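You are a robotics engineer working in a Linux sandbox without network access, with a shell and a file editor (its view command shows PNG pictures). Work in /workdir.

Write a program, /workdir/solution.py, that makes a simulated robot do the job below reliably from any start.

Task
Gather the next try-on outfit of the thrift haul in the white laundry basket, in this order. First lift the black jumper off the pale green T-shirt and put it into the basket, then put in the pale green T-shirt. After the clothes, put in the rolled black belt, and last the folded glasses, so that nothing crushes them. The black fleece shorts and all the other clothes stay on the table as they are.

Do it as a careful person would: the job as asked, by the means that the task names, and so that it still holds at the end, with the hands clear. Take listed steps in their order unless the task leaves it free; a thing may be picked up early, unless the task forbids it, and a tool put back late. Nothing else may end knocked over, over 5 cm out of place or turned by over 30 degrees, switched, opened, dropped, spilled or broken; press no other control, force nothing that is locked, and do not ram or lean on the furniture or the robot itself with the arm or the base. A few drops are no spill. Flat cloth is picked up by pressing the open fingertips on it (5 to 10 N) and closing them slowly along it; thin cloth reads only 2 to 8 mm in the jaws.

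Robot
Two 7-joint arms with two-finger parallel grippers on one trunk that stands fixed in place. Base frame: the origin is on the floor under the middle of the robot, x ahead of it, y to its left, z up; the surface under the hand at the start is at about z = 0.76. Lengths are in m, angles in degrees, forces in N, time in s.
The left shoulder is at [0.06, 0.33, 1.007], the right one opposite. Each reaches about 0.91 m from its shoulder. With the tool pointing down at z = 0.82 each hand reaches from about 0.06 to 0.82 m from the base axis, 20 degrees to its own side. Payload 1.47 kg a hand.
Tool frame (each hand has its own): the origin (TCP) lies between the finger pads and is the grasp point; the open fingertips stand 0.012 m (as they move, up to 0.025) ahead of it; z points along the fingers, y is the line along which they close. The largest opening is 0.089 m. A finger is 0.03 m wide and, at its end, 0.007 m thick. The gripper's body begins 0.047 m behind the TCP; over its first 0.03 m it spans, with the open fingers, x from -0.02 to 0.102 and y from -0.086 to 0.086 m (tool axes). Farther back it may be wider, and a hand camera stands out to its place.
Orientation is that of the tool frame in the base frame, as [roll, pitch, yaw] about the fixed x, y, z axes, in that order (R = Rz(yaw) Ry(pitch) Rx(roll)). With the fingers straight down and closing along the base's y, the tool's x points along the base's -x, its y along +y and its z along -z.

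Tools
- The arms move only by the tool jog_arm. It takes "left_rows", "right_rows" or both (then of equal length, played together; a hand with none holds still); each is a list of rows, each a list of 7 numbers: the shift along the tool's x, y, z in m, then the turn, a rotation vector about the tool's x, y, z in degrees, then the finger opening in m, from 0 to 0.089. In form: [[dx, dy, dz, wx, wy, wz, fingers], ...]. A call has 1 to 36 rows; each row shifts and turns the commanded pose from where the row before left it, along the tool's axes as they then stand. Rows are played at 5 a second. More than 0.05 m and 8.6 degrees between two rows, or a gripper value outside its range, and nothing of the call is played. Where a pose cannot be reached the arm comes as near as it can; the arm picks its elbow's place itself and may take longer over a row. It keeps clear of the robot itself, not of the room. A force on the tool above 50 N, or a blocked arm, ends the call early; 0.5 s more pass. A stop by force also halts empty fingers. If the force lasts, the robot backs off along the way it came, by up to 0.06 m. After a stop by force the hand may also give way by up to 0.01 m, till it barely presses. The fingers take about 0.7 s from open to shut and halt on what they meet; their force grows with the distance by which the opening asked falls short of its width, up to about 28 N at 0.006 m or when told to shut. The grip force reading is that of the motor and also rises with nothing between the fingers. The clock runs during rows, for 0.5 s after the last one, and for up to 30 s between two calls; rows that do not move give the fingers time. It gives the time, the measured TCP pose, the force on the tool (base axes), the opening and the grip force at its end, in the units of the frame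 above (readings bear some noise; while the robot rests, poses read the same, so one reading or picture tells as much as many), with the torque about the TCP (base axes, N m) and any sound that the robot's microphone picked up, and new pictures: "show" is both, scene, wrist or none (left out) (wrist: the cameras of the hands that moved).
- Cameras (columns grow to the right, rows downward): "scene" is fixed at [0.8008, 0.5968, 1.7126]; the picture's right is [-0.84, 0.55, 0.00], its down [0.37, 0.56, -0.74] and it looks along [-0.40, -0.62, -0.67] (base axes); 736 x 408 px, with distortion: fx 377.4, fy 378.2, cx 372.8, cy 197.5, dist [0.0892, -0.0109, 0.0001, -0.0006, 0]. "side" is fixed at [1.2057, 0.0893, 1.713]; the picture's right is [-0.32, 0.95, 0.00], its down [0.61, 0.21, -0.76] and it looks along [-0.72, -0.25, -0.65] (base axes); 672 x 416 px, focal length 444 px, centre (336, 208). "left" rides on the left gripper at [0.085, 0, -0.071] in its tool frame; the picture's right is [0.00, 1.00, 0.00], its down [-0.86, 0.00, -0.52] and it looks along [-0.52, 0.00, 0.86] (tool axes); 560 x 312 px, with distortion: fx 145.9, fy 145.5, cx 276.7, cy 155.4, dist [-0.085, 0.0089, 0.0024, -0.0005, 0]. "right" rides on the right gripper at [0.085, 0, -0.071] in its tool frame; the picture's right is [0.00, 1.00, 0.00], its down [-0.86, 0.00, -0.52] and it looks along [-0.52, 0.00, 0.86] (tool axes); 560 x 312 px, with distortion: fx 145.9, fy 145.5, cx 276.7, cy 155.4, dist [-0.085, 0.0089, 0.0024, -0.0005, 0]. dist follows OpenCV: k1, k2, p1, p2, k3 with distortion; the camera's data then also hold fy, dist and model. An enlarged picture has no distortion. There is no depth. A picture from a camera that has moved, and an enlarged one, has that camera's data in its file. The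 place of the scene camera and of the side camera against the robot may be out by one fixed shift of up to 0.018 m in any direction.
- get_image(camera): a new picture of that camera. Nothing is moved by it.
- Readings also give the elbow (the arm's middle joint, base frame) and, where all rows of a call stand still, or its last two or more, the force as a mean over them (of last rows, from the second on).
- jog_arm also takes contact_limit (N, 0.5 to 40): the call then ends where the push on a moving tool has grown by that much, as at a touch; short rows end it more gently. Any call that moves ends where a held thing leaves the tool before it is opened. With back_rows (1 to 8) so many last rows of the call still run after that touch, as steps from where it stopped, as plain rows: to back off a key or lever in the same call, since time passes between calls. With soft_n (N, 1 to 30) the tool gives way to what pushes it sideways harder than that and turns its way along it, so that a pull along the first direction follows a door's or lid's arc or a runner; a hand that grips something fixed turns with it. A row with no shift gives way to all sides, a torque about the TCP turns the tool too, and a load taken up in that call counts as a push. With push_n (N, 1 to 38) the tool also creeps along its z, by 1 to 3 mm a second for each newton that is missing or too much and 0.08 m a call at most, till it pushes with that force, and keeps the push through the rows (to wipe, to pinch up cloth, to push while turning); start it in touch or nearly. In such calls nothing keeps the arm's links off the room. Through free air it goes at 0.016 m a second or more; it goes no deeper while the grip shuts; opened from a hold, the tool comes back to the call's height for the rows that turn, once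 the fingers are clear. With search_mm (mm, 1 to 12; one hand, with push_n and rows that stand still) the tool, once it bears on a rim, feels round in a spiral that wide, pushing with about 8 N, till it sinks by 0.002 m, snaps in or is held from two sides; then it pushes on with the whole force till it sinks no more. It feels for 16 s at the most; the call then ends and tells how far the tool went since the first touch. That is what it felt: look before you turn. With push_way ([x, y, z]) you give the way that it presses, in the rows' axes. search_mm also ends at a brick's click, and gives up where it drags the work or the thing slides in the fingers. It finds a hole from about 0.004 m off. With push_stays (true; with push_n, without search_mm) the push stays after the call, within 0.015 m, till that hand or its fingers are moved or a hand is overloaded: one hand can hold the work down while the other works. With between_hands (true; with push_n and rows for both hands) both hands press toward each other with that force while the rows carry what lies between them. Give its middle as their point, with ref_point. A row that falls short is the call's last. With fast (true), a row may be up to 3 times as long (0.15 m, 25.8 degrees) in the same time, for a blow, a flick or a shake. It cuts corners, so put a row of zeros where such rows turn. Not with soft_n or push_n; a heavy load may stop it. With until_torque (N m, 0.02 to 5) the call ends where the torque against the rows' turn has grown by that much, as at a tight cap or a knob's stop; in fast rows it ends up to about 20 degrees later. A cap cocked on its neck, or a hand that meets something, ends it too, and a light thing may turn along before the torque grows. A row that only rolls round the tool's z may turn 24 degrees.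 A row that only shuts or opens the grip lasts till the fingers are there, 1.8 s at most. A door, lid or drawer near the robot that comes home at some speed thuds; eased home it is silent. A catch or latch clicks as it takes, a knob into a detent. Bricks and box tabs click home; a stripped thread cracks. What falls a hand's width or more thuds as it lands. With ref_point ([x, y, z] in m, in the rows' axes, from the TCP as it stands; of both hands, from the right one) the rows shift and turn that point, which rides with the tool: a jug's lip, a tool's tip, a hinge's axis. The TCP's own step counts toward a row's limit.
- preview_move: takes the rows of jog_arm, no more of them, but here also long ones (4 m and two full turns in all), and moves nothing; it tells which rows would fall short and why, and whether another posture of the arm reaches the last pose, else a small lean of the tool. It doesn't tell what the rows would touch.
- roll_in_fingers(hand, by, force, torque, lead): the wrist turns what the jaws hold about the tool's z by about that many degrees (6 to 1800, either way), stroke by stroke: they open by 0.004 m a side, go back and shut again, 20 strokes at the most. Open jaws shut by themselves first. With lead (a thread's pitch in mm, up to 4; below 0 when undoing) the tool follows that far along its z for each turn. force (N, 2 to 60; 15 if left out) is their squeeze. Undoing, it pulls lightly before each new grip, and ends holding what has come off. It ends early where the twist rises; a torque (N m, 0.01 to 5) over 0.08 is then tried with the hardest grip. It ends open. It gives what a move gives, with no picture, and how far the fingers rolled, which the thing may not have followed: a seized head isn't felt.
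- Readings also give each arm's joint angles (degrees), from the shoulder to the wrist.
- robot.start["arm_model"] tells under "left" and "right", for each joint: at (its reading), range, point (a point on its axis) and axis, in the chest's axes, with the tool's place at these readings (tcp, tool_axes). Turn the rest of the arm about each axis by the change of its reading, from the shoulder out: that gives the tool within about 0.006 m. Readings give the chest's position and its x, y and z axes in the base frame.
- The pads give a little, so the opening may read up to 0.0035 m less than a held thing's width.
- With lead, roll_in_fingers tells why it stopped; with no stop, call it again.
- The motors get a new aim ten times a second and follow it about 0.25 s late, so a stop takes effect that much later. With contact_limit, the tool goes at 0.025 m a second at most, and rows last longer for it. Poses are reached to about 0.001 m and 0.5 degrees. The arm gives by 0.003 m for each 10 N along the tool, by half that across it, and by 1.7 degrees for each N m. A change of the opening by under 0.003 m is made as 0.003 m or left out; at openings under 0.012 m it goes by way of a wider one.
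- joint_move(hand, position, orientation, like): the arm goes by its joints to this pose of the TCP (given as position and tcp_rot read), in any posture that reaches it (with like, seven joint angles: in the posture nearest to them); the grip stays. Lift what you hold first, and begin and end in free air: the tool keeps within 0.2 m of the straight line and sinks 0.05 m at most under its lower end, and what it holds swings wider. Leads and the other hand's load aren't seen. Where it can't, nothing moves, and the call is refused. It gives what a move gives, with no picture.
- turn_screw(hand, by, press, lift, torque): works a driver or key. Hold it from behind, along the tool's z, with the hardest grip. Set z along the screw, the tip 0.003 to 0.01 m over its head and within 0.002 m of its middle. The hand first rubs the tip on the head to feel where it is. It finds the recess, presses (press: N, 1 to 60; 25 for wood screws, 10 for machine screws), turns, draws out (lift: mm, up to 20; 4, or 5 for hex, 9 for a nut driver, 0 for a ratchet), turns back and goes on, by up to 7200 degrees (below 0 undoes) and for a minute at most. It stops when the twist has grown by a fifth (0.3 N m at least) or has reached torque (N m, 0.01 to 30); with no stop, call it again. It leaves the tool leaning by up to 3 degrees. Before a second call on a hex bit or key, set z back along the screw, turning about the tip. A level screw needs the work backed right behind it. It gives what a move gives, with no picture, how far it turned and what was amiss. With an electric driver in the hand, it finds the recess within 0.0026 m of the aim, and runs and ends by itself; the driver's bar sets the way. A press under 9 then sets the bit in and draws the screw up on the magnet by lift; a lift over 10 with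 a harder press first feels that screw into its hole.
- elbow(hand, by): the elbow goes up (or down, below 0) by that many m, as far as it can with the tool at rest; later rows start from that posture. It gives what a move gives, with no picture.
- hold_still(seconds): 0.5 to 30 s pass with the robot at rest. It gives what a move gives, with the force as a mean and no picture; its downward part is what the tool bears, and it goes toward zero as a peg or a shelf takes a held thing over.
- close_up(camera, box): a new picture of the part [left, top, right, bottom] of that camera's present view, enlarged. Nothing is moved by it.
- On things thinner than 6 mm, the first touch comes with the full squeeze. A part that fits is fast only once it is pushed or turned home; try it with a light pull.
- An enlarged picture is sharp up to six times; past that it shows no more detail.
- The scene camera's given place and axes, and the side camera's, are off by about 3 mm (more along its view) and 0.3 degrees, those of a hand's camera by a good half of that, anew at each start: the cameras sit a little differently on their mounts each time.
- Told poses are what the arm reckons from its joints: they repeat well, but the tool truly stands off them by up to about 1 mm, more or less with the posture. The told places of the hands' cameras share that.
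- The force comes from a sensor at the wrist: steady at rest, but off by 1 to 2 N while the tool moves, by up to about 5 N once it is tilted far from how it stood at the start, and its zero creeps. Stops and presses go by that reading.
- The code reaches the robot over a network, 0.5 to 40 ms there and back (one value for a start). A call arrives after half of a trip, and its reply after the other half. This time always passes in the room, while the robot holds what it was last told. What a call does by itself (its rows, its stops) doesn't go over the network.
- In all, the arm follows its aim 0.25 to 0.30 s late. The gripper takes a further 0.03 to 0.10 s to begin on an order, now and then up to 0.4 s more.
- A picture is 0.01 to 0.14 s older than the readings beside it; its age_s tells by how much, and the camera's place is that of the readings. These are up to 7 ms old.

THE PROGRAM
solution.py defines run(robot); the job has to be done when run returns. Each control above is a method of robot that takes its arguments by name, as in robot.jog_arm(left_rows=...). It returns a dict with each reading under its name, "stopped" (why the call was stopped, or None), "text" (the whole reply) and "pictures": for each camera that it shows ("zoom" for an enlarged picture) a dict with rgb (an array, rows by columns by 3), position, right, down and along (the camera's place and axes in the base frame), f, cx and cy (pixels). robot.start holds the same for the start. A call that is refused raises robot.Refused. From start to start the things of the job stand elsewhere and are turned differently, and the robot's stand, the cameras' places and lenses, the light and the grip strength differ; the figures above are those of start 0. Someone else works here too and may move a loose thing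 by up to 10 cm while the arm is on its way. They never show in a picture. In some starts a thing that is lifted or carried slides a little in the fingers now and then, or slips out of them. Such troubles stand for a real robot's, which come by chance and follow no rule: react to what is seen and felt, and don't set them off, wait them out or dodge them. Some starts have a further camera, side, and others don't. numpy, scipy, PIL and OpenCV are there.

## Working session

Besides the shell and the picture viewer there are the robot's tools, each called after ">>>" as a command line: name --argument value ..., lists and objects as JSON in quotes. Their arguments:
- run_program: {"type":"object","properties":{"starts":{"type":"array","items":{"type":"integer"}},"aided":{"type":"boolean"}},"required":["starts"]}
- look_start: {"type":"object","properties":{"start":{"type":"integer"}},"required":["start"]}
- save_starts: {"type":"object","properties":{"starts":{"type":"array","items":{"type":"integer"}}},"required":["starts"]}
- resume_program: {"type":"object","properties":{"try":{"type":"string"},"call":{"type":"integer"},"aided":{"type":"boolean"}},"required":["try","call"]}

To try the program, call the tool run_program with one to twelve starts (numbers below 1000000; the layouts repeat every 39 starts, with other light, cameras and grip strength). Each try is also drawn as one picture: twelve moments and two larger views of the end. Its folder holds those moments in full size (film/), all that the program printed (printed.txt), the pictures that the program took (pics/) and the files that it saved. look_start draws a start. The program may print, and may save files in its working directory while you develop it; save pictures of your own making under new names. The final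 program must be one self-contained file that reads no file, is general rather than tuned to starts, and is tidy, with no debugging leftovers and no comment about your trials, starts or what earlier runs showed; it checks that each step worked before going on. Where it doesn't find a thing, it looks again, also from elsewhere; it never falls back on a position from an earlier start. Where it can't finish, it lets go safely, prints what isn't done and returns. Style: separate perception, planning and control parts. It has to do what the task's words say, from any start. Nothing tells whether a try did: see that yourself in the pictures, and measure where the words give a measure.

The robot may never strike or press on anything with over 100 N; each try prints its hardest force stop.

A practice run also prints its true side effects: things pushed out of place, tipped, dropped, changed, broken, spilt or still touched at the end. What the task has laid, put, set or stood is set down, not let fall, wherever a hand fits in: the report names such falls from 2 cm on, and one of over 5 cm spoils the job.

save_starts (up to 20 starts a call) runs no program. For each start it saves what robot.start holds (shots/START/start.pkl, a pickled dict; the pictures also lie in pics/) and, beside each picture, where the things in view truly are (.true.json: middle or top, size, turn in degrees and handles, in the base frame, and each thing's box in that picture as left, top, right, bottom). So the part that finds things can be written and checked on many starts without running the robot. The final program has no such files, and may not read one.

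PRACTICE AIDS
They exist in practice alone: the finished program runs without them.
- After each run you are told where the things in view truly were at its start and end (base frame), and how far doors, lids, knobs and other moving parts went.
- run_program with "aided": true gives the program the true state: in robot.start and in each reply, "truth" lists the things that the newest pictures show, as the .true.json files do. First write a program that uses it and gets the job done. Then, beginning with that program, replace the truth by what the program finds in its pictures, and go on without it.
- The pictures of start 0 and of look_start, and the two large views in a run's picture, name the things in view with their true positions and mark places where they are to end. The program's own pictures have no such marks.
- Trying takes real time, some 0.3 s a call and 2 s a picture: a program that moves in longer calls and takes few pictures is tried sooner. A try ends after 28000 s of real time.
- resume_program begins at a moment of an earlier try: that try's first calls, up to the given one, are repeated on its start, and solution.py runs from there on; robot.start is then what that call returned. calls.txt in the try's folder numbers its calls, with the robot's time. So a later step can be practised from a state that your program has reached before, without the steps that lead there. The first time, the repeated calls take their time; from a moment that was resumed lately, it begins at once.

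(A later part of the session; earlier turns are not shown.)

```bash
cd /workdir && cat src/50_plan.py
```

```text
# ---------------------------------------------------------------------------
# Planning
# ---------------------------------------------------------------------------

HOVER_Z = Basket.RIM_Z + 0.11      # a hand with a small thing in it passes over the rim here
GRASP_Z = TABLE_Z + 0.029          # shut fingertips then stand just clear of the table
MAX_ROLL = 150.0
REST_JOINTS = {                    # an idle arm waits on its own side, with the basket in its camera
    "left": np.array([-25.0, -15.0, -29.0, 68.0, 15.0, 129.0, -17.0]),
    "right": np.array([0.0, -19.0, -63.0, 55.0, 2.0, 121.0, -36.0]),
}


@dataclass
class Grasp:
    """One way to take a small thing; the spheres that cover it are given in the base frame, the middle one first."""

    point: np.ndarray
    closing: float
    widths: tuple                # what the jaws may read once they hold it
    load: list
    cost: float = 0.0
    lead_in: np.ndarray = None   # for a close fit: the fingers come down this far off, then slide on


@dataclass
class Stroke:
    """A straight way on which the shut fingers draw a thing along the table by its top."""

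    start: np.ndarray
    end: np.ndarray
    tool: np.ndarray


@dataclass
class Claim:
    """Places in the basket of which one has to be left to the other small thing."""

    costs: np.ndarray            # by how much each is worse than the best
    discs: np.ndarray            # x, y and radius of what it covers there, in the basket's own axes
    is_flat: bool = True         # whether the glasses can rest on top of the belt

    def clash(self, discs):
        """What other places cost it: nothing if they are apart, and most if the two lie half on each other."""
        first, second = discs[:, None, :, None], self.discs[:, None]
        apart = np.hypot(first[..., 0] - second[..., 0], first[..., 1] - second[..., 1])
        overlap = (first[..., 2] + second[..., 2] - apart).max(axis=(2, 3))
        costs = 70 * np.clip(overlap + 0.008, 0, 0.045) - 0.6 * (apart[..., 0, 0] < 0.01)
        return (self.costs + costs * (1 if self.is_flat else 4)).min(axis=1)


@dataclass
class Plan:
    """Which hand takes a thing where, and where it lets go of it."""

    hand: str
    take: Stance
    put: Stance
    cost: float
    entry: Stance = None
    grasp: Grasp = None
    stroke: Stroke = None
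    kind: str = "basket"         # or "relay" and "drag", after which the thing is still on the table


def shortfall(value, wanted, unit):
    """A cost that grows with the square of how far a value stays under the wanted one."""
    return (np.maximum(wanted - value, 0) / unit) ** 2


def tilt_between(take, leans, rolls):
    """By how much a thing that was level in one stance is tilted at other leans and rolls."""
    return np.abs(leans * np.exp(1j * np.radians(rolls)) - take.lean * np.exp(1j * np.radians(take.roll)))


def cheapest(plans):
    return min((plan for plan in plans if plan), key=lambda plan: plan.cost, default=None)


def grasps_of_belt(belt):
    """The roll only just fits the jaws, best across the line of its buckle; they come down on its narrower back."""
    if belt.on_edge:
        return grasps_across(belt, 0.085, belt.top - 0.013)
    load = [(at_height(belt.xy + along * heading(belt.angle), TABLE_Z + 0.02), radius)
            for along, radius in ((0.0, 0.045), (0.062, 0.022))]
    grasps = []
    for askew, cost in ((0.0, 0.0), (-4.0, 0.4), (4.0, 0.4), (-10.0, 2.5), (10.0, 2.5), (-26.0, 3.0), (26.0, 3.0)):
        back = -heading(belt.angle + askew)
        grasps.append(Grasp(at_height(belt.xy + 0.003 * back, TABLE_Z + 0.021), belt.angle + askew + 90.0,
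                            (0.074, 0.1), load, cost, at_height(0.039 * back, 0.0)))
    return grasps


def slide_onto_roll(width):
    """How far the jaws have to slide to the roll's middle, once their edges have met it at that opening."""
    return np.sqrt(max(0.044 ** 2 - (width / 2) ** 2, 0.0)) + 0.012


def grasps_of_glasses(glasses):
    return grasps_across(glasses, 0.07, GRASP_Z)


def grasps_across(thing, half_length, z):
    """A long thing, or a roll on its edge, is taken across its middle."""
    middle = at_height(thing.xy, (TABLE_Z + thing.top) / 2)
    load = [(middle + along * (half_length - 0.02) * at_height(heading(thing.angle), 0.0), 0.028)
            for along in (0, -1, 1)]
    return [Grasp(at_height(thing.xy, z), thing.angle + 90.0 + askew, (0.015, 0.07), load, (askew / 8) ** 2)
            for askew in (0.0, -12.0, 12.0)]


class Planner:
    """Chooses the hand and its stances so that every link keeps clear of the basket."""

    MARGIN = 0.015

    def __init__(self, models, basket=None):
        self.models = models
        self.basket = basket
        self.contents = None
        self.claim = None

    def joint_clearance(self, hand, joints, load=()):
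        """Least gap to the basket for rows of joint angles; the load's spheres are in the tool frame."""
        model = self.models[hand]
        gaps = np.full(len(joints), -1.0)
        valid = ~np.isnan(joints).any(axis=1)
        if valid.any():
            gap = (self.basket.gap(model.spheres(joints[valid])) - model.sphere_radius).min(axis=1)
            if len(load):
                tcp, tool = model.forward(joints[valid])
                for centre, radius in load:
                    gap = np.minimum(gap, self.basket.gap(tcp + tool @ centre) - radius)
            gaps[valid] = gap
        return gaps

    def clearance(self, hand, points, leans, rolls, load=()):
        return self.joint_clearance(hand, self.models[hand].upright_joints(points, leans, rolls).reshape(-1, 7), load)

    def way_clearance(self, hand, first, last, load=()):
        return self.clearance(hand, *self.models[hand].sweep(first, last, step=0.02), load).min()

    def column_clearance(self, hand, points, leans, rolls, load=()):
        """Least gap while the hand comes straight down to each of the points from above the rim."""
        model = self.models[hand]
        points = np.atleast_2d(points)
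        leans, rolls = np.broadcast_to(leans, len(points)), np.broadcast_to(rolls, len(points))
        gaps = self.clearance(hand, points, leans, rolls, load)
        for z in np.arange(points[:, 2].min() + 0.04, HOVER_Z, 0.04):
            live = gaps > 0
            above = at_height(points[live], np.maximum(z, points[live, 2]))
            gaps[live] = np.minimum(gaps[live], self.clearance(hand, above, model.fitting_lean(above, leans[live]),
                                                               rolls[live], load))
        return gaps

    def basket_spots(self):
        """Places within the basket, and how far each is from its mouth's edge."""
        spots = self.basket.to_base(np.mgrid[-0.18:0.181:0.015, -0.075:0.076:0.015].reshape(2, -1).T)
        return spots, -self.basket.outside(spots, Basket.MOUTH)

    def place_for_clothes(self):
        """The clothes go to one end, and leave bare the floor where the upright right hand gets down best."""
        points = at_height(self.basket_spots()[0], Basket.FLOOR_Z + 0.03)
        along, leans = self.basket.to_local(points)[:, 0], self.models["right"].fitting_lean(points).clip(-8, 8)
        gaps = [self.column_clearance("right", points, leans, roll) for roll in range(-90, 91, 45)]
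        roomy = np.max(gaps, axis=0) > 0.025

        def cost(side):
            from_left = distance(self.basket.to_base([0.085 * side, 0.0]), self.models["left"].shoulder)
            return shortfall(roomy[side * along < -0.1].mean(), 0.4, 0.2) + from_left / 0.2

        return self.basket.to_base([0.085 * min((-1, 1), key=cost), 0.0])

    def viewpoint(self, hand, target, z):
        """A stance at height z from which the hand's camera looks as steeply as it can at the target."""
        model = self.models[hand]
        angle, far, _ = model.polar(target)
        out, lean = (axis.ravel() for axis in np.meshgrid(np.arange(0.22, 0.72, 0.01), np.arange(0.0, 80.0, 2.0)))
        points = model.place(np.full_like(out, angle), out, z)
        s, c = np.sin(np.radians(lean)), np.cos(np.radians(lean))
        slant = np.degrees(np.arctan2(far - out + 0.071 * s - 0.085 * c, z + 0.071 * c + 0.085 * s - target[2]))
        cost = (slant / 15) ** 2 + ((slant - lean + 12) / 4) ** 2 + (lean / 60) ** 2
        cost[np.abs(model.fitting_lean(points, lean) - lean) > 0.01] = np.inf
        best = np.argmin(cost)
        return Stance(points[best], lean[best], 0.0)

    def garment(self, pinches, hang):
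        """The cheapest plan that pinches a garment, lifts it over the rim and lowers it into the basket."""
        plans = []
        for hand in HANDS:
            take, laying = self._pinch(hand, pinches), self.laying(hand, hang)
            if take and laying:
                plans.append(Plan(hand, take[0], laying[1], take[1] + laying[2], entry=laying[0]))
        return cheapest(plans)

    def _pinch(self, hand, pinches):
        model, options = self.models[hand], []
        for pinch in pinches:
            least = float(model.fitting_lean(pinch.point))
            wished = wrapped(model.roll_for(pinch.point, pinch.closing), 180.0)
            for lean, roll in itertools.product((least, least + 8), (wished, 0.0, -45.0, 45.0, 90.0, -90.0)):
                uneven = abs(lean * np.sin(np.radians(roll)))
                askew = abs(wrapped(roll - wished, 180.0))
                if abs(lean) < 36 and uneven < 4 and askew <= pinch.leeway:
                    options.append((*pinch.point, lean, roll, pinch.cost + (lean / 16) ** 2 + (askew / 45) ** 2))
        if not options:
            return None
        options = np.array(options)
        points, leans, rolls, cost = options[:, :3], options[:, 3], options[:, 4], options[:, 5]
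        lowest_clear = np.where(points[:, 2] > Basket.RIM_Z, HOVER_Z, points[:, 2])
        gaps = self.column_clearance(hand, at_height(points, lowest_clear), leans, rolls)
        cost = np.where(gaps > self.MARGIN, cost + shortfall(gaps, 0.04, 0.025), np.inf)
        best = np.argmin(cost)
        return (Stance(points[best], leans[best], rolls[best]), cost[best]) if np.isfinite(cost[best]) else None

    def laying(self, hand, hang):
        """The high stance over the basket, the low one within it, and their cost, for a garment that long."""
        model = self.models[hand]
        spots, depth = self.basket_spots()
        astray = np.linalg.norm(spots - self.place_for_clothes(), axis=1)
        wanted = Basket.RIM_Z + hang
        tops = np.minimum(model.ceiling(at_height(spots, 0.0)), wanted + 0.06)
        entry_cost = shortfall(tops, wanted, 0.05) + shortfall(depth, 0.16, 0.05) + (astray / 0.2) ** 2
        first = np.argmin(entry_cost)
        if tops[first] < wanted - 0.15:
            return None
        entry = model.stance(at_height(spots[first], tops[first]))
        points = at_height(spots, Basket.FLOOR_Z + 0.09)
        leans = model.fitting_lean(points)
        options = []
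        for roll in (0.0, -45.0, 45.0):
            gaps = self.column_clearance(hand, points, leans, roll)
            cost = (shortfall(depth, 0.17, 0.04) + (astray / 0.1) ** 2 + (leans / 30) ** 2 + (roll / 120) ** 2
                    + shortfall(gaps, 0.035, 0.02))
            options += [(cost[i], Stance(points[i], leans[i], roll)) for i in np.flatnonzero(gaps > self.MARGIN)]
        if not options:
            return None
        cost, put = min(options, key=lambda option: option[0])
        return entry, put, entry_cost[first] + cost

    def small_thing(self, thing, grasps, free_table, failed=(), detours=0):
        """The cheapest plan for a belt or glasses: into the basket, or else to a better place on the table."""
        takes = [(hand, *take) for hand in HANDS for take in self._takes(hand, grasps, failed)]
        best = cheapest(self.setting(*take) for take in takes)
        if best and best.cost < 4:
            return best
        relays = [self.relay(*take, free_table) for take in takes if take[0] == "left" or not best]
        detour = cheapest(relays + [self._drag(hand, thing, free_table) for hand in HANDS])
        if detour:
            detour.cost += 4 * detours
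        return cheapest([best, detour])

    def _takes(self, hand, grasps, failed):
        """The best stance for each of the two ways round that the jaws can stand, with its grasp and its cost."""
        model, takes = self.models[hand], []
        for flip in (0.0, 180.0):
            options = []
            for grasp, wish in itertools.product(grasps, (0.0, 10.0, 20.0, 30.0)):
                lean = float(model.fitting_lean(grasp.point, wish))
                roll = model.roll_for(grasp.point, grasp.closing + flip)
                uneven = abs(lean * np.sin(np.radians(roll))) / (8.0 if grasp.lead_in is None else 2.5)
                if abs(roll) < MAX_ROLL and abs(lean) < 31 and uneven < 1:
                    start = grasp.point if grasp.lead_in is None else grasp.point + grasp.lead_in
                    gap = self.column_clearance(hand, [grasp.point, start], lean, roll).min()
                    repeats = sum(plan.hand == hand and abs(plan.take.roll - roll) < 8
                                  and distance(plan.take.point, grasp.point) < 0.03 for plan in failed)
                    cost = grasp.cost + (lean / 10) ** 2 + 4 * uneven ** 2 + (roll / 200) ** 2 + 2 * repeats
                    if gap > self.MARGIN:
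                        options.append((Stance(grasp.point, lean, roll), grasp, cost + shortfall(gap, 0.04, 0.02)))
            takes += sorted(options, key=lambda option: option[2])[:1]
        return takes

    def follow(self, plan, old, new, turn):
        """Fits a plan to a thing that lies a little otherwise: at new instead of old, and turned."""
        def carried(point):
            return at_height(new, 0.0) + turn_z(turn) @ (point - at_height(old, 0.0))

        model, take, grasp = self.models[plan.hand], plan.take, plan.grasp
        plan.grasp = Grasp(carried(grasp.point), grasp.closing + turn, grasp.widths,
                           [(carried(centre), radius) for centre, radius in grasp.load], grasp.cost,
                           None if grasp.lead_in is None else turn_z(turn) @ grasp.lead_in)
        roll = take.roll + wrapped(model.roll_for(plan.grasp.point, plan.grasp.closing) - take.roll, 180.0)
        plan.take = model.stance(plan.grasp.point, take.lean, roll)

    def landing(self, plan):
        """The stance to which the open hand comes down."""
        if plan.grasp.lead_in is None:
            return plan.take
        return self.models[plan.hand].shifted(plan.take, plan.grasp.lead_in)

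    def load_in_tool(self, hand, take, grasp):
        tool = self.models[hand].orientation(take.point, take.lean, take.roll)
        return [(tool.T @ (centre - take.point), radius) for centre, radius in grasp.load]

    def backing_in_tool(self, hand, take, grasp):
        """The shift that frees the open jaws from a thing that fits them closely."""
        if grasp.lead_in is None:
            return np.zeros(3)
        return 0.5 * self.models[hand].orientation(take.point, take.lean, take.roll).T @ grasp.lead_in

    def setting(self, hand, take, grasp, take_cost):
        """The plan that sets a held thing down in the basket: level, and on bare floor as far as there is room."""
        options = self._settings(hand, take, grasp)
        if not options:
            return None
        puts, costs, discs = map(np.array, zip(*options))
        clashes = self.claim.clash(discs) if self.claim else np.zeros(len(puts))
        best = np.argmin(costs + clashes)
        return Plan(hand, take, puts[best], take_cost + costs[best] + clashes[best] / 3, grasp=grasp)

    def keep_room_for_glasses(self):
        """Notes the places that the upright right hand could give the glasses."""
        point = self.models["right"].place(0.0, 0.5, GRASP_Z)
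        options = self._settings("right", Stance(point), grasps_of_glasses(Sighting(point[:2], 0.0))[0])
        if options:
            _, costs, discs = map(np.array, zip(*options))
            best = np.argsort(costs)[:360:3]
            self.claim = Claim(costs[best] - costs.min(), discs[best])

    def note_laid(self, thing, plan):
        """Notes the place that a thing has taken, for the next one to keep off it."""
        tool = self.models[plan.hand].orientation(plan.put.point, plan.put.lean, plan.put.roll)
        discs = [(*self.basket.to_local(plan.put.point + tool @ centre), radius)
                 for centre, radius in self.load_in_tool(plan.hand, plan.take, plan.grasp)]
        self.claim = Claim(np.zeros(1), np.array([discs]), not thing.on_edge)

    def _settings(self, hand, take, grasp):
        """Stances that set a thing down, each with its cost and the discs that the thing and the fingers cover."""
        model = self.models[hand]
        load, backing = self.load_in_tool(hand, take, grasp), self.backing_in_tool(hand, take, grasp)
        centres, radii = zip(*load, ((0.0, -0.035, 0.0), 0.02), ((0.0, 0.035, 0.0), 0.02))
        spots = at_height(self.basket_spots()[0], Basket.FLOOR_Z + take.point[2] - TABLE_Z)
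        options = []
        for roll in np.append(np.arange(-140.0, 141.0, 20.0), take.roll):
            leans = model.fitting_lean(spots, take.lean)
            tilts = tilt_between(take, leans, roll)
            usable = (tilts < 15) & (self.clearance(hand, spots, leans, roll, load) > self.MARGIN)
            if not usable.any():
                continue
            points, leans, tilts = spots[usable], leans[usable], tilts[usable]
            tools = model.forward(model.upright_joints(points, leans, roll))[1]
            gaps = self.column_clearance(hand, points, leans, roll, load)
            if backing.any():
                gaps = np.minimum(gaps, self.column_clearance(hand, points + tools @ backing, leans, roll))
            places = self.basket.to_local(points[:, None] + np.einsum("nab,sb->nsa", tools, centres))
            on_heap = (self.contents.depth(places) + radii).max(axis=1)
            costs = ((tilts / 8) ** 2 + ((roll - take.roll) / 400) ** 2 + shortfall(gaps, 0.035, 0.014)
                     + 6 * np.clip(on_heap / 0.1, 0, 1) ** 2 + 10 * np.clip(on_heap, 0, 0.03))
            options += [(Stance(points[i], leans[i], roll), costs[i], np.column_stack([places[i], radii]))
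                        for i in np.flatnonzero(gaps > self.MARGIN)]
        return options

    def lifting_place(self, hand, lifted, put, load, free_table):
        """A stance over free table from which the way into the basket is short; the hand gets to it low down."""
        model = self.models[hand]
        starts, end = np.column_stack(model.polar(at_height(free_table, 0.0))), np.array(model.polar(put.point))
        ways = model.place(*np.moveaxis(np.linspace(starts, end, 40), -1, 0))[..., :2]
        exposed = self.basket.outside(ways[1:], Basket.MOUTH) > -0.07
        costs = ((np.linalg.norm(np.diff(ways, axis=0), axis=-1) * exposed).sum(axis=0)
                 + 0.2 * np.linalg.norm(free_table - lifted.point[:2], axis=1)
                 + shortfall(self.basket.outside(free_table, Basket.RIM), 0.15, 0.1))
        for xy in free_table[np.argsort(costs)[:240:3]]:
            stance = model.stance(at_height(xy, lifted.point[2]), lifted.lean, lifted.roll)
            if (abs(stance.lean - lifted.lean) < 8
                    and self.column_clearance(hand, stance.point, stance.lean, stance.roll, load)[0] > 0.03
                    and self.way_clearance(hand, lifted, stance, load) > self.MARGIN):
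                return stance
        return None

    def relay(self, hand, take, grasp, take_cost, free_table):
        """The plan that sets a thing on a free part of the table, turned so that the other hand takes it well."""
        if not len(free_table):
            return None
        giver, taker = self.models[hand], self.models[OTHER[hand]]
        points = at_height(free_table, GRASP_Z)
        leans, taker_leans = giver.fitting_lean(points, take.lean), taker.fitting_lean(points)
        rolls = np.array([wrapped(giver.roll_for(p, taker.polar(p)[0] + 90.0), 180.0) for p in points])
        tilt = tilt_between(take, leans, rolls)
        gaps = np.minimum(self.column_clearance(hand, points, leans, rolls, self.load_in_tool(hand, take, grasp)),
                          self.column_clearance(OTHER[hand], points, taker_leans, 0.0))
        cost = (take_cost + 4 + (tilt / 8) ** 2 + (taker_leans / 8) ** 2 + shortfall(gaps, 0.06, 0.03)
                + shortfall(-taker.polar(points)[1], -0.6, 0.15))
        cost[(gaps < self.MARGIN + 0.005) | (tilt > 15) | (np.abs(taker_leans) > 15)] = np.inf
        i = np.argmin(cost)
        if not np.isfinite(cost[i]):
            return None
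        return Plan(hand, take, Stance(points[i], leans[i], rolls[i]), cost[i], grasp=grasp, kind="relay")

    def _drag(self, hand, thing, free_table):
        """The plan that draws a thing out from under the basket's rim; the fingers slant in toward it."""
        model = self.models[hand]
        roomy = free_table[(self.basket.outside(free_table, Basket.RIM) > 0.19)
                           & (np.abs(model.fitting_lean(at_height(free_table, thing.top + 0.06))) < 15)]
        if not len(roomy) or self.basket.outside(thing.xy, Basket.RIM) > 0.16:
            return None
        goal = min(roomy, key=lambda xy: distance(xy, thing.xy))
        wall, normals = self.basket.outline(Basket.FLOOR)
        outward = heading(normals[np.argmin(np.linalg.norm(wall - thing.xy, axis=1))])
        plans = []
        for roll, slant, off in itertools.product(np.arange(-135.0, 136.0, 45.0), (0, 12, 24, 36), (0.005, 0.02)):
            outer = model.stance(at_height(goal, thing.top + 0.06), 0.0, roll)
            slanting = Rotation.from_rotvec(slant * np.cross(UP, at_height(outward, 0.0)), degrees=True)
            tool = slanting.as_matrix() @ model.orientation(outer.point, outer.lean, roll)
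            tips = at_height([thing.xy + off * outward, goal], thing.top)
            cost = 7 + (slant / 24) ** 2 + (outer.lean / 20) ** 2 + (roll / 200) ** 2 + 20 * off
            plans.append(Plan(hand, outer, outer, cost, stroke=Stroke(*(tips - 0.025 * tool[:, 2]), tool), kind="drag"))
        for plan, gap in zip(plans, self._stroke_clearance(hand, plans)):
            plan.cost += shortfall(gap, 0.04, 0.02) if gap > self.MARGIN else np.inf
        return cheapest(plan for plan in plans if np.isfinite(plan.cost))

    def _stroke_clearance(self, hand, plans):
        """Least gap while the hand comes down over the end of each stroke, reaches in and draws back."""
        model = self.models[hand]
        points, leans, rolls = map(np.array, zip(*((plan.take.point, plan.take.lean, plan.take.roll) for plan in plans)))
        starts, ends, tools = map(np.array, zip(*(astuple(plan.stroke) for plan in plans)))
        gaps = self.column_clearance(hand, points, leans, rolls)
        joints = model.upright_joints(points, leans, rolls)
        for aims in (points, starts + 0.04 * UP, starts, (starts + ends) / 2, ends):
            live = gaps > 0
            if live.any():
                joints[live] = model.solve(joints[live], aims[live], tools[live])
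                gaps[live] = np.minimum(gaps[live], self.joint_clearance(hand, joints[live]))
        return gaps
```

```bash
cd /workdir && cat src/60_control.py
```

```text
# ---------------------------------------------------------------------------
# Control
# ---------------------------------------------------------------------------

class Trouble(Exception):
    """A step did not work; the job looks again and tries anew."""


class Slipped(Trouble):
    """What the hand held is no longer in it."""


class Rig:
    """The link to the robot: its newest readings and its cameras."""

    def __init__(self, robot):
        self.robot = robot
        self.reading = robot.start
        self.models = {hand: ArmModel(hand, robot.start) for hand in HANDS}
        self.cameras = [name for name in (*HANDS, "scene", "side") if name in robot.start["pictures"]]

    def act(self, tool, **arguments):
        self.reading = getattr(self.robot, tool)(**arguments)
        return self.reading["stopped"]

    def read(self, hand, name):
        return np.array(self.reading[f"{hand}_{name}"])

    def tool(self, hand):
        return Rotation.from_euler("xyz", self.read(hand, "tcp_rot"), degrees=True).as_matrix()

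    def _view(self, camera, picture):
        view = View(picture, on_hand=camera in HANDS)
        for hand, model in self.models.items():
            centres = model.spheres(self.read(hand, "joint angles"))[0]
            shown = model.sphere_link < (5 if hand == camera else 7)
            view.hide_spheres(centres[shown], model.sphere_radius[shown] + 0.008)
            if hand == camera:
                view.hide_gripper(self.read(hand, "position"), self.tool(hand), float(self.read(hand, "opening")))
        return view

    def first_views(self):
        return {camera: self._view(camera, self.robot.start["pictures"][camera]) for camera in self.cameras}

    def view(self, camera):
        return self._view(camera, self.robot.get_image(camera=camera)["pictures"][camera])

    def all_views(self):
        return {camera: self.view(camera) for camera in self.cameras}

    def sharp_views(self, camera, centre, radius, strips):
        """A whole picture, then enlarged strips that cover a circle on the table."""
        whole = self.view(camera)
        circle = at_height(np.asarray(centre) + radius * heading(np.arange(0, 360, 15)), TABLE_Z + 0.02)
        pixels = np.clip(whole.project(circle)[0], 0, whole.size)
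        (left, top), (right, bottom) = pixels.min(axis=0), pixels.max(axis=0)
        height = max((bottom - top) / strips + 4, 0.8 * (right - left) * whole.size[1] / whole.size[0], 56)
        size = np.minimum(height * whole.size / whole.size[1], whole.size)
        views = [whole]
        for row in top + (bottom - top) * (np.arange(strips) + 0.5) / strips:
            corner = np.clip(np.array([(left + right) / 2, row]) - size / 2, 0, whole.size - size)
            reply = self.robot.close_up(camera=camera, box=[int(edge) for edge in (*corner, *(corner + size))])
            views.append(self._view(camera, reply["pictures"]["zoom"]))
        return views


class Arm:
    """Moves one arm through stances and works its gripper."""

    def __init__(self, rig, hand):
        self.rig, self.model, self.hand = rig, rig.models[hand], hand
        self.opening = WIDE_OPEN
        self.empty_below = None       # while holding: the width under which the jaws count as empty
        self.stance = None
        self._note_stance()

    @property
    def point(self):
        return self.rig.read(self.hand, "position")

    @property
    def tool(self):
        return self.rig.tool(self.hand)

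    @property
    def joints(self):
        return self.rig.read(self.hand, "joint angles")

    @property
    def width(self):
        return float(self.rig.read(self.hand, "opening"))

    @property
    def holding(self):
        return self.empty_below is not None

    def _play(self, rows, **options):
        """Plays rows; tells why they were stopped, if they were."""
        stopped = None
        for part in np.array_split(np.asarray(rows, float), -(-len(rows) // 36)):
            stopped = self.rig.act("jog_arm", **{f"{self.hand}_rows": part.tolist()}, **options)
            if stopped:
                break
        return stopped

    def _rows(self, poses, step=0.049, turn=8.5):
        """Rows that lead from the present pose through pairs of a point and tool axes."""
        point, tool, rows = self.point, self.tool, []
        for aim, aim_tool in poses:
            rotation = Rotation.from_matrix(tool.T @ aim_tool).as_rotvec(degrees=True)
            parts = int(max(np.linalg.norm(aim - point) / step, np.linalg.norm(rotation) / turn)) + 1
            shift = (aim - point) / parts
            for _ in range(parts):
                rows.append([*(tool.T @ shift), *(rotation / parts), self.opening])
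                tool = tool @ Rotation.from_rotvec(rotation / parts, degrees=True).as_matrix()
            point = aim
        return rows

    def _sweep_rows(self, stance, step, turn):
        way = zip(*self.model.sweep(self.stance, stance, step, turn))
        return self._rows((point, self.model.orientation(point, lean, roll)) for point, lean, roll in way)

    def _note_stance(self):
        """Takes the stance from the readings, after a move that did not end where it was aimed."""
        level = turn_z(-self.model.polar(self.point)[0]) @ self.tool
        lean = np.degrees(np.arctan2(level[0, 2], -level[2, 2]))
        closing = (turn_y(lean) @ level)[:, 1]
        roll = OWN_SIDE[self.hand] * (bearing(closing) - 90.0) - 180.0
        self.stance = Stance(self.point, float(lean), float(self.joints[6] + wrapped(roll - self.joints[6])))

    def _arrive(self, stance, stopped, may_touch=False):
        """Checks that the hand still holds what it held, and that it is where it was sent."""
        missed = np.linalg.norm(self.point - stance.point) > 0.025
        self.stance = stance
        if stopped or missed:
            if self.holding:
                self.rig.act("hold_still", seconds=0.8)
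            self._note_stance()
        if self.holding and self.width < self.empty_below:
            self.empty_below = None
            raise Slipped(f"the {self.hand} hand is empty")
        if missed and not (stopped and may_touch):
            raise Trouble(f"the {self.hand} hand did not get where it was sent ({stopped or 'it fell short'})")

    def glide(self, stance, step=0.04):
        """Goes to a stance on a way round the shoulder."""
        self._arrive(stance, self._play(self._sweep_rows(stance, step, 7.0)))

    def feel(self, stance, force):
        """Goes slowly toward a stance; tells whether it met that force on the way."""
        stopped = self._play(self._sweep_rows(stance, 0.005, 1.5), contact_limit=force)
        self._arrive(stance, stopped, may_touch=True)
        return bool(stopped)

    def at_height(self, z):
        return self.model.stance(at_height(self.stance.point, z), self.stance.lean, self.stance.roll)

    def rise(self, z, step=0.04):
        self.glide(self.at_height(z), step)

    def feel_down(self, z, force):
        return self.feel(self.at_height(z), force)

    def shift(self, offset, step=0.01):
        self.glide(self.model.shifted(self.stance, offset), step)

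    def draw(self, stroke, force):
        """Reaches in from the present stance, presses on a thing and draws it out; tells whether it was felt."""
        stance, tool = self.stance, stroke.tool
        self._play(self._rows([(stance.point, tool)], turn=5.0))
        self._play(self._rows([(stroke.start + 0.03 * UP, tool)], 0.01), contact_limit=6.0)
        felt = bool(self._play(self._rows([(stroke.start - 0.02 * UP, tool)], 0.005), contact_limit=2.5))
        if felt:
            rows = [[0.0] * 6 + [self.opening]] * 5 + self._rows([(at_height(stroke.end, self.point[2]), tool)], 0.008)
            self._play(rows, push_n=force, push_way=(tool.T @ -UP).tolist())
        back = [(at_height(self.point, stroke.start[2] + 0.04), tool), (stance.point, tool),
                (stance.point, self.model.orientation(stance.point, stance.lean, stance.roll))]
        self._arrive(stance, self._play(self._rows(back, 0.015, 5.0)))
        return felt

    def swing_to_joints(self, joints):
        """Goes by the joints through free air; tells whether the robot accepted that."""
        tcp, tool = self.model.forward(joints)
        orientation = Rotation.from_matrix(tool[0]).as_euler("xyz", degrees=True)
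        try:
            stopped = self.rig.act("joint_move", hand=self.hand, position=tcp[0].tolist(),
                                   orientation=orientation.tolist(), like=joints.tolist())
        except self.rig.robot.Refused:
            return False
        self._note_stance()
        self._arrive(Stance(tcp[0], self.stance.lean, self.stance.roll), stopped)
        return True

    def swing(self, stance):
        """Goes by the joints to the elbow-up posture; the last stretch toward a straight elbow is glided."""
        bent = self.model.drawn_in(stance)
        joints = self.model.upright_joints(bent.point, bent.lean, bent.roll)
        if np.isnan(joints).any() or not self.swing_to_joints(joints):
            return False
        self.stance = bent
        if bent is not stance:
            self.glide(stance)
        return True

    def straighten(self):
        """Brings the elbow back up where gliding has let it drift aside."""
        upright = self.model.upright_joints(self.stance.point, self.stance.lean, self.stance.roll)
        drift = np.linalg.norm(self.model.spheres(self.joints) - self.model.spheres(upright), axis=-1).max()
        if drift > 0.02 and not self.swing(self.stance):
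            self.rig.act("elbow", hand=self.hand, by=0.2)

    def set_jaws(self, opening, rows=1):
        openings = np.linspace(min(self.width, WIDE_OPEN), opening, rows + 1)[1:].clip(0, WIDE_OPEN)
        self.opening, self.empty_below = opening, None
        self._play([[0.0] * 6 + [each] for each in openings])

    def grip(self, least, most):
        """Shuts the jaws on a thing and checks that they hold something of a fitting width."""
        self.set_jaws(0.0, rows=2)
        self._hold(least, most)

    def pinch_cloth(self, force):
        """Presses the open fingertips on cloth and draws them together along it."""
        openings = [WIDE_OPEN] * 4 + list(np.linspace(0.08, 0.0, 9)) + [0.0]
        self.opening = 0.0
        self._play([[0.0] * 6 + [each] for each in openings], push_n=force, push_way=(self.tool.T @ -UP).tolist())
        self.stance = Stance(self.point, self.stance.lean, self.stance.roll)
        self._hold(0.0012, 0.06)

    def _hold(self, least, most):
        if not least < self.width < most:
            raise Trouble(f"the {self.hand} jaws shut to {self.width:.3f} m")
        self.empty_below = min(least, 0.008)
```

```bash
cd /workdir && cat src/70_job.py
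```

```text
# ---------------------------------------------------------------------------
# The job
# ---------------------------------------------------------------------------

@dataclass
class Garment:
    name: str
    colour: str
    find: object       # (view, basket) -> pinches
    hang: float        # how far it may hang under the fingers
    press: float
    firm: float        # a pinch that is thinner than this is apt to slip


@dataclass
class Item:
    name: str
    find: object       # (views, centre, half, basket) -> sightings
    grasps: object     # sighting -> grasps
    settle: float      # the force with which it is set down
    is_last: bool = False


class Moved(Trouble):
    """A thing is no longer where the plan has it; a sighting tells where it is, if that was seen well."""

    def __init__(self, message, sighting=None):
        super().__init__(message)
        self.sighting = sighting


class Missing(Moved):
    """A thing that was sighted from afar does not show from close by."""


class Hunt:
    """What the attempts at one small thing have shown so far."""

    def __init__(self):
        self.place = None          # where it was last
        self.sighting = None       # a sighting that makes a new search needless
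        self.false_leads = []      # places that have come to nothing
        self.failed = []           # plans that have not worked
        self.detours = 0           # how often it has been brought to another place on the table
        self.may_be_in = False     # whether it has slipped close to the basket's mouth

    def doubts(self, thing):
        return sum(distance(thing.xy, lead) < 0.04 for lead in self.false_leads)


class Job:
    """Takes the four steps in their order; each looks, acts, checks, and tries anew where it failed."""

    ATTEMPTS = 16
    LOOK_ABOVE = 0.132
    LAST_LOOK_ABOVE = 0.037
    TABLE_PARTS = (("left", (0.42, 0.14)), ("right", (0.40, -0.05)), ("left", (0.36, 0.36)),
                   ("left", (0.66, 0.20)), ("right", (0.62, -0.30)), ("right", (0.34, -0.50)))

    def __init__(self, robot):
        self.rig = Rig(robot)
        self.arms = {hand: Arm(self.rig, hand) for hand in HANDS}
        self.planner = Planner(self.rig.models)
        self.pile = Pile()
        self.first_views = self.rig.first_views()
        self.watch = None
        self.free_table = np.empty((0, 2))
        self.knows_contents = False

    @property
    def basket(self):
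        return self.planner.basket

    def run(self):
        """Does the steps in their order; gives the names of the things that are not in the basket."""
        steps = [(self.gather_garment, Garment("black jumper", "black", self.pile.jumper, 0.55, 9.0, 0.006)),
                 (self.gather_garment, Garment("pale green T-shirt", "green", self.pile.t_shirt, 0.45, 8.0, 0.0025)),
                 (self.gather_item, Item("rolled belt", find_belts, grasps_of_belt, 5.0)),
                 (self.gather_item, Item("folded glasses", find_glasses, grasps_of_glasses, 3.0, is_last=True))]
        done = 0
        try:
            if self.locate_basket():
                while done < len(steps) and steps[done][0](steps[done][1]):
                    done += 1
        except Exception as error:    # whatever ends the job, the hands have to let go safely
            print(f"Had to stop: {error!r}")
        self.clear_hands()
        return [thing.name for _, thing in steps[done:]]

    # -- travelling -----------------------------------------------------------

    def clear_rim(self, arm):
        if arm.point[2] < HOVER_Z - 0.01:
            arm.rise(HOVER_Z)

    def travel(self, arm, stance, load=()):
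        """Rises over the rim, then goes over to a stance that is itself above the rim."""
        self.clear_rim(arm)
        goal = arm.model.upright_joints(stance.point, stance.lean, stance.roll)
        if np.abs(goal - arm.joints).max() < 1.5:
            return
        way = np.linspace(arm.joints, goal, 25)
        too_near = self.basket and self.planner.joint_clearance(arm.hand, way, load).min() < Planner.MARGIN
        if too_near or not arm.swing(stance):
            arm.glide(stance)
            arm.straighten()

    def hover(self, arm, stance, load=()):
        self.travel(arm, arm.model.stance(at_height(stance.point, HOVER_Z), stance.lean, stance.roll), load)

    def rest(self, hand):
        arm = self.arms[hand]
        self.clear_rim(arm)
        if np.abs(arm.joints - REST_JOINTS[hand]).max() > 8 and not arm.swing_to_joints(REST_JOINTS[hand]):
            arm.glide(arm.model.stance(arm.model.forward(REST_JOINTS[hand])[0][0], 20.0, 0.0))

    def take_turn(self, hand):
        """Sends the other hand out of the way and gives the one whose turn it is."""
        self.rest(OTHER[hand])
        return self.arms[hand]

    def look_at(self, hand, xy, z=TABLE_Z, height=1.34):
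        self.travel(self.take_turn(hand), self.planner.viewpoint(hand, at_height(xy, z), height))

    def let_go(self, arm, home=None):
        """Sets down what a hand still holds, where it came from if that can be reached, and lifts the open hand."""
        try:
            if arm.holding and home is not None and distance(arm.point, home.point) > 0.03:
                self.hover(arm, home)
        except Trouble:
            pass
        try:
            if arm.holding:
                arm.feel_down(TABLE_Z + 0.015, 4.0)
        except Trouble:
            pass
        arm.set_jaws(WIDE_OPEN, rows=2)
        self.clear_rim(arm)

    def clear_hands(self):
        for hand in sorted(HANDS, key=lambda each: self.arms[each].point[2]):
            try:
                if self.arms[hand].opening < WIDE_OPEN:
                    self.let_go(self.arms[hand])
                self.clear_rim(self.arms[hand])
            except (Trouble, self.rig.robot.Refused) as trouble:
                print(f"The {hand} hand could not be taken clear: {trouble}")

    # -- the basket -----------------------------------------------------------

    def locate_basket(self):
        """Finds the basket, from other places if need be, and then takes its exact place from right above it."""
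        views = self.first_views
        for hand, xy in (("right", (0.5, -0.35)), ("right", (0.5, -0.65)), ("left", (0.55, 0.1)), (None, None)):
            basket, fit = find_basket(list(views.values()), np.array([0.55, -0.2]), 0.6)
            if fit > 0.45:
                self.planner.basket = basket
                self.look_at("right", basket.centre, Basket.RIM_Z, 1.40)
                views = self.rig.all_views()
                basket, fit = find_basket([views["right"]], basket.centre, 0.15)
                if fit > 0.5:
                    self.planner.basket, self.watch = basket, BasketWatch(basket, views)
                    return True
            if hand:
                self.look_at(hand, xy, Basket.RIM_Z, 1.42)
                views = self.rig.all_views()
        return False

    def watch_basket(self):
        """Tells whether the basket has been moved, and takes note of its new place."""
        for camera in self.watch.seen_as:
            basket = self.watch.place(camera, self.rig.view(camera), self.basket.centre)
            if basket:
                moved = distance(basket.centre, self.basket.centre) > 0.008 or abs(basket.yaw - self.basket.yaw) > 2.5
                if moved:
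                    self.planner.basket = basket
                return moved
        return False

    # -- the clothes ----------------------------------------------------------

    def gather_garment(self, garment):
        pinches = garment.find(self.first_views["left"], self.basket) if self.pile.place is None else []
        for attempt in range(self.ATTEMPTS):
            pinches = pinches or self.search_garment(garment)
            plan = self.planner.garment(pinches, garment.hang)
            if plan is None:
                return False
            arm, pinches = self.take_turn(plan.hand), []
            try:
                self.pinch_up(arm, plan, garment, garment.firm if attempt < 2 else 0.0)
            except Trouble:
                self.let_go(arm)
                if plan.take.point[2] < Basket.RIM_Z:
                    continue
            try:
                if arm.holding:
                    self.lay_in_basket(arm, plan, garment)
            except Trouble:
                self.let_go(arm, plan.take)
            inside, pinches = self.inspect_basket(plan.hand, garment)
            if inside and not pinches:
                return True
        return False

    def search_garment(self, garment):
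        known = [] if self.pile.place is None else [("left", self.pile.place - [0.08, 0.0])]
        for hand, xy in known + list(self.TABLE_PARTS):
            self.look_at(hand, xy)
            pinches = garment.find(self.rig.view(hand), self.basket)
            if pinches:
                return pinches
        return []

    def pinch_up(self, arm, plan, garment, firm):
        take = plan.take
        on_rim = take.point[2] > Basket.RIM_Z
        self.hover(arm, take)
        if not on_rim and not covers(self.rig.view(arm.hand), take.point, garment.colour):
            self.pile.forget_if_untouched()
            raise Moved(f"the {garment.name} is not under the hand")
        arm.glide(Stance(take.point + 0.06 * UP, take.lean, take.roll))
        if not arm.feel_down(Basket.RIM_Z - 0.01 if on_rim else TABLE_Z + 0.004, 3.0):
            raise Trouble("the fingertips felt nothing")
        self.pile.touched = True
        arm.pinch_cloth(5.0 if on_rim else garment.press)
        arm.rise(arm.point[2] + 0.12, step=0.02)
        if arm.width < firm and not on_rim:
            raise Trouble(f"the jaws hold too little of the {garment.name}")

    def lay_in_basket(self, arm, plan, garment):
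        model, entry, put = arm.model, plan.entry, plan.put
        arm.rise(min(max(TABLE_Z + garment.hang + 0.05, arm.point[2]), model.ceiling(arm.point)), step=0.03)
        angle, out, _ = model.polar(arm.point)
        arm.glide(model.stance(model.place(angle, min(out, model.polar(entry.point)[1]), entry.point[2])), step=0.03)
        if garment.colour == "black" and self.pile.t_shirt_gone(self.rig.all_views().values(), self.basket):
            raise Trouble("the T-shirt has come up with the jumper")
        if self.watch_basket():
            entry, put = self.laying(arm, garment)
        arm.glide(entry, step=0.03)
        arm.glide(model.stance(at_height(put.point, HOVER_Z + 0.04), put.lean, put.roll), step=0.03)
        arm.straighten()
        if self.watch_basket():
            entry, put = self.laying(arm, garment)
            arm.glide(entry, step=0.03)
            arm.glide(model.stance(at_height(put.point, HOVER_Z + 0.04), put.lean, put.roll), step=0.03)
        arm.glide(model.stance(at_height(put.point, Basket.RIM_Z - 0.07), put.lean, put.roll), step=0.03)
        arm.feel(put, 4.0)
        arm.set_jaws(WIDE_OPEN)
        self.clear_rim(arm)

    def laying(self, arm, garment):
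        laying = self.planner.laying(arm.hand, garment.hang)
        if laying is None:
            raise Moved("the basket is out of this hand's reach")
        return laying[:2]

    def inspect_basket(self, hand, garment):
        """Whether a garment shows in the basket, and pinches on what of it lies over the rim."""
        self.look_at(hand, self.basket.centre, Basket.RIM_Z - 0.05, 1.38)
        self.watch_basket()
        area, over_rim = cloth_in_basket(self.rig.view(hand), self.basket, garment.colour)
        return area > 0.008, over_rim

    # -- the belt and the glasses ---------------------------------------------

    def gather_item(self, item):
        if not self.knows_contents:
            self.look_at("right", self.basket.centre, Basket.RIM_Z, 1.40)
            self.watch_basket()
            self.planner.contents, self.planner.claim = Contents(self.rig.view("right"), self.basket), None
        if not item.is_last:
            self.planner.keep_room_for_glasses()
        hunt = Hunt()
        for _ in range(self.ATTEMPTS):
            thing = hunt.sighting or self.search_item(item, hunt)
            if thing is None and (hunt.may_be_in or not hunt.false_leads):
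                return hunt.may_be_in
            if thing is None:
                hunt.false_leads = []
            elif self.attempt_item(item, thing, hunt):
                return True
        return False

    def attempt_item(self, item, thing, hunt):
        """Takes a sighted thing into the basket, or to a better place on the table; tells whether it is in."""
        hunt.place, hunt.sighting, hunt.may_be_in = thing.xy, None, False
        plan = self.planner.small_thing(thing, item.grasps(thing), self.free_table, hunt.failed, hunt.detours)
        if plan is None:
            hunt.false_leads.append(thing.xy)
            return False
        arm = self.take_turn(plan.hand)
        try:
            if plan.kind == "drag":
                self.drag(arm, plan)
            else:
                self.home_in(arm, plan, item, thing)
                self.pick_up(arm, plan)
                plan = self.set_down(arm, plan, item)
        except Trouble as trouble:
            is_in = self.note_trouble(trouble, arm, plan, hunt)
            self.let_go(arm, plan.take)
            return is_in
        hunt.place = plan.put.point[:2]
        if plan.kind != "basket":
            hunt.detours += 1
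            return False
        self.planner.note_laid(thing, plan)
        self.knows_contents = True
        return True

    def note_trouble(self, trouble, arm, plan, hunt):
        """Notes what a failed attempt means for the next; tells whether the thing was left within the basket."""
        beyond_mouth = np.inf if arm.holding else self.basket.outside(arm.point, Basket.MOUTH)
        hunt.may_be_in = beyond_mouth < 0.08
        if isinstance(trouble, Slipped) or hunt.may_be_in:
            hunt.place = arm.point[:2]
        if isinstance(trouble, Missing):
            hunt.false_leads.append(hunt.place)
        if isinstance(trouble, Moved):
            hunt.sighting = trouble.sighting
        if not isinstance(trouble, Slipped):
            hunt.failed.append(plan)
        return beyond_mouth < 0 and arm.point[2] < HOVER_Z - 0.03

    def search_item(self, item, hunt):
        """Looks where the thing was last, then at one part of the table after the other."""
        place = hunt.place
        known = [] if place is None else [(hand, place) for hand in (HANDS if place[1] > -0.1 else HANDS[::-1])]
        for hand, xy in known[:1] + list(self.TABLE_PARTS[:1]) + known[1:] + list(self.TABLE_PARTS[1:]):
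            self.look_at(hand, xy)
            self.watch_basket()
            views = self.rig.sharp_views(hand, xy, 0.40, 2)
            thing = min(item.find(views, xy, 0.45, self.basket), key=hunt.doubts, default=None)
            if thing and hunt.doubts(thing) < 2:
                self.free_table = free_places(views[0], thing, self.pile.outline, self.basket)
                return thing
        return None

    def home_in(self, arm, plan, item, thing):
        """Comes down over a thing in two stages, and fits the plan to where it lies."""
        self.hover(arm, plan.take)
        planned = thing.xy
        for above in [self.LOOK_ABOVE] + 3 * [self.LAST_LOOK_ABOVE]:
            high = above == self.LOOK_ABOVE
            aim = self.planner.landing(plan)
            arm.glide(arm.model.stance(at_height(aim.point, thing.top + above), aim.lean, aim.roll), step=0.03)
            views = self.rig.sharp_views(arm.hand, thing.xy, 0.12, 1) if high else [self.rig.view(arm.hand)]
            fresh = min(item.find(views, thing.xy, 0.22, self.basket), key=lambda each: distance(each.xy, thing.xy),
                        default=None)
            if fresh is None:
                raise (Missing if high else Moved)(f"the {item.name} is not under the hand")
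            turn = wrapped(fresh.angle - thing.angle, thing.period) if high else 0.0
            if distance(fresh.xy, planned) > 0.03 or abs(turn) > 30 or fresh.on_edge != thing.on_edge:
                trusted = high and distance(fresh.xy, planned) < 0.03
                raise Moved(f"the {item.name} lies otherwise than planned", fresh if trusted else None)
            settled = thing.on_edge or (not high and distance(fresh.xy, thing.xy) < 0.004)
            self.planner.follow(plan, thing.xy, fresh.xy, turn)
            thing = replace(fresh, angle=thing.angle + turn)
            if settled:
                return
        raise Moved(f"the {item.name} does not lie still")

    def drag(self, arm, plan):
        self.hover(arm, plan.take)
        arm.set_jaws(0.02)
        arm.glide(plan.take, step=0.03)
        if not arm.draw(plan.stroke, 5.0):
            raise Moved("the fingertips felt nothing")
        self.clear_rim(arm)
        arm.set_jaws(WIDE_OPEN)

    def pick_up(self, arm, plan):
        landing, lead_in = self.planner.landing(plan), plan.grasp.lead_in
        arm.glide(arm.model.stance(at_height(landing.point, arm.point[2]), landing.lean, landing.roll), step=0.01)
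        if arm.feel(landing, 3.0) and arm.point[2] > landing.point[2] + 0.008:
            raise Trouble("a finger came down on the thing")
        if lead_in is not None:
            arm.set_jaws(0.062, rows=4)
            slide = -lead_in / np.linalg.norm(lead_in) * slide_onto_roll(arm.width)
            arm.set_jaws(WIDE_OPEN)
            arm.shift(slide, step=0.006)
        arm.grip(*plan.grasp.widths)
        arm.rise(arm.point[2] + 0.07, step=0.015)

    def carry(self, arm, plan):
        """Brings a held thing over its place: low over the table as far as that goes, and high only over the rim."""
        load = self.planner.load_in_tool(arm.hand, plan.take, plan.grasp)
        put, is_low = plan.put, arm.point[2] < TABLE_Z + 0.12
        if plan.kind == "relay":
            above = Stance(at_height(put.point, plan.take.point[2] + 0.07), put.lean, put.roll)
            if not is_low or self.planner.way_clearance(arm.hand, arm.stance, above, load) < 2 * Planner.MARGIN:
                self.hover(arm, put, load)
            arm.glide(above, step=0.02)
            return
        if is_low and self.basket.outside(arm.point, Basket.MOUTH) > 0:
            beside = self.planner.lifting_place(arm.hand, arm.stance, put, load, self.free_table)
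            if beside:
                arm.glide(beside, step=0.02)
        self.hover(arm, put, load)

    def set_down(self, arm, plan, item):
        """Carries a thing over, beds it down and frees the fingers; gives the plan that it came to follow."""
        for _ in range(3):
            self.carry(arm, plan)
            if plan.kind == "basket" and self.watch_basket():
                plan = self.replan(plan)
                continue
            put = plan.put
            if plan.kind == "basket":
                arm.glide(arm.model.stance(at_height(put.point, Basket.RIM_Z + 0.02), put.lean, put.roll), step=0.03)
            if not arm.feel(Stance(at_height(put.point, TABLE_Z + 0.012), put.lean, put.roll), item.settle):
                raise Trouble("nothing took the weight")
            if plan.kind == "basket" and self.watch_basket():
                plan = self.replan(plan)
                continue
            self.release(arm, plan)
            return plan
        raise Moved("the basket does not stand still")

    def replan(self, plan):
        held = (plan.hand, plan.take, plan.grasp, 0.0)
        plan = self.planner.setting(*held) or self.planner.relay(*held, self.free_table)
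        if plan is None:
            raise Moved("the basket is out of this hand's reach")
        return plan

    def release(self, arm, plan):
        """Opens the jaws and draws them off the thing; a squeeze above it shows whether it has stayed behind."""
        low, held = arm.stance, arm.width
        backing = self.planner.backing_in_tool(arm.hand, plan.take, plan.grasp)
        for _ in range(3):
            arm.set_jaws(min(held + 0.03, WIDE_OPEN), rows=3)
            if backing.any():
                arm.shift(arm.tool @ backing + 0.004 * UP, step=0.006)
            arm.rise(arm.point[2] + 0.075, step=0.012)
            arm.set_jaws(held - 0.015)
            if arm.width < held - 0.008:
                arm.opening = WIDE_OPEN
                self.clear_rim(arm)
                return
            arm.feel(low, 4.0)
        raise Trouble("the thing does not leave the jaws")


def run(robot):
    left_out = Job(robot).run()
    print("Not in the basket: " + ", ".join(left_out) + "." if left_out else "All four things are in the basket.")
```

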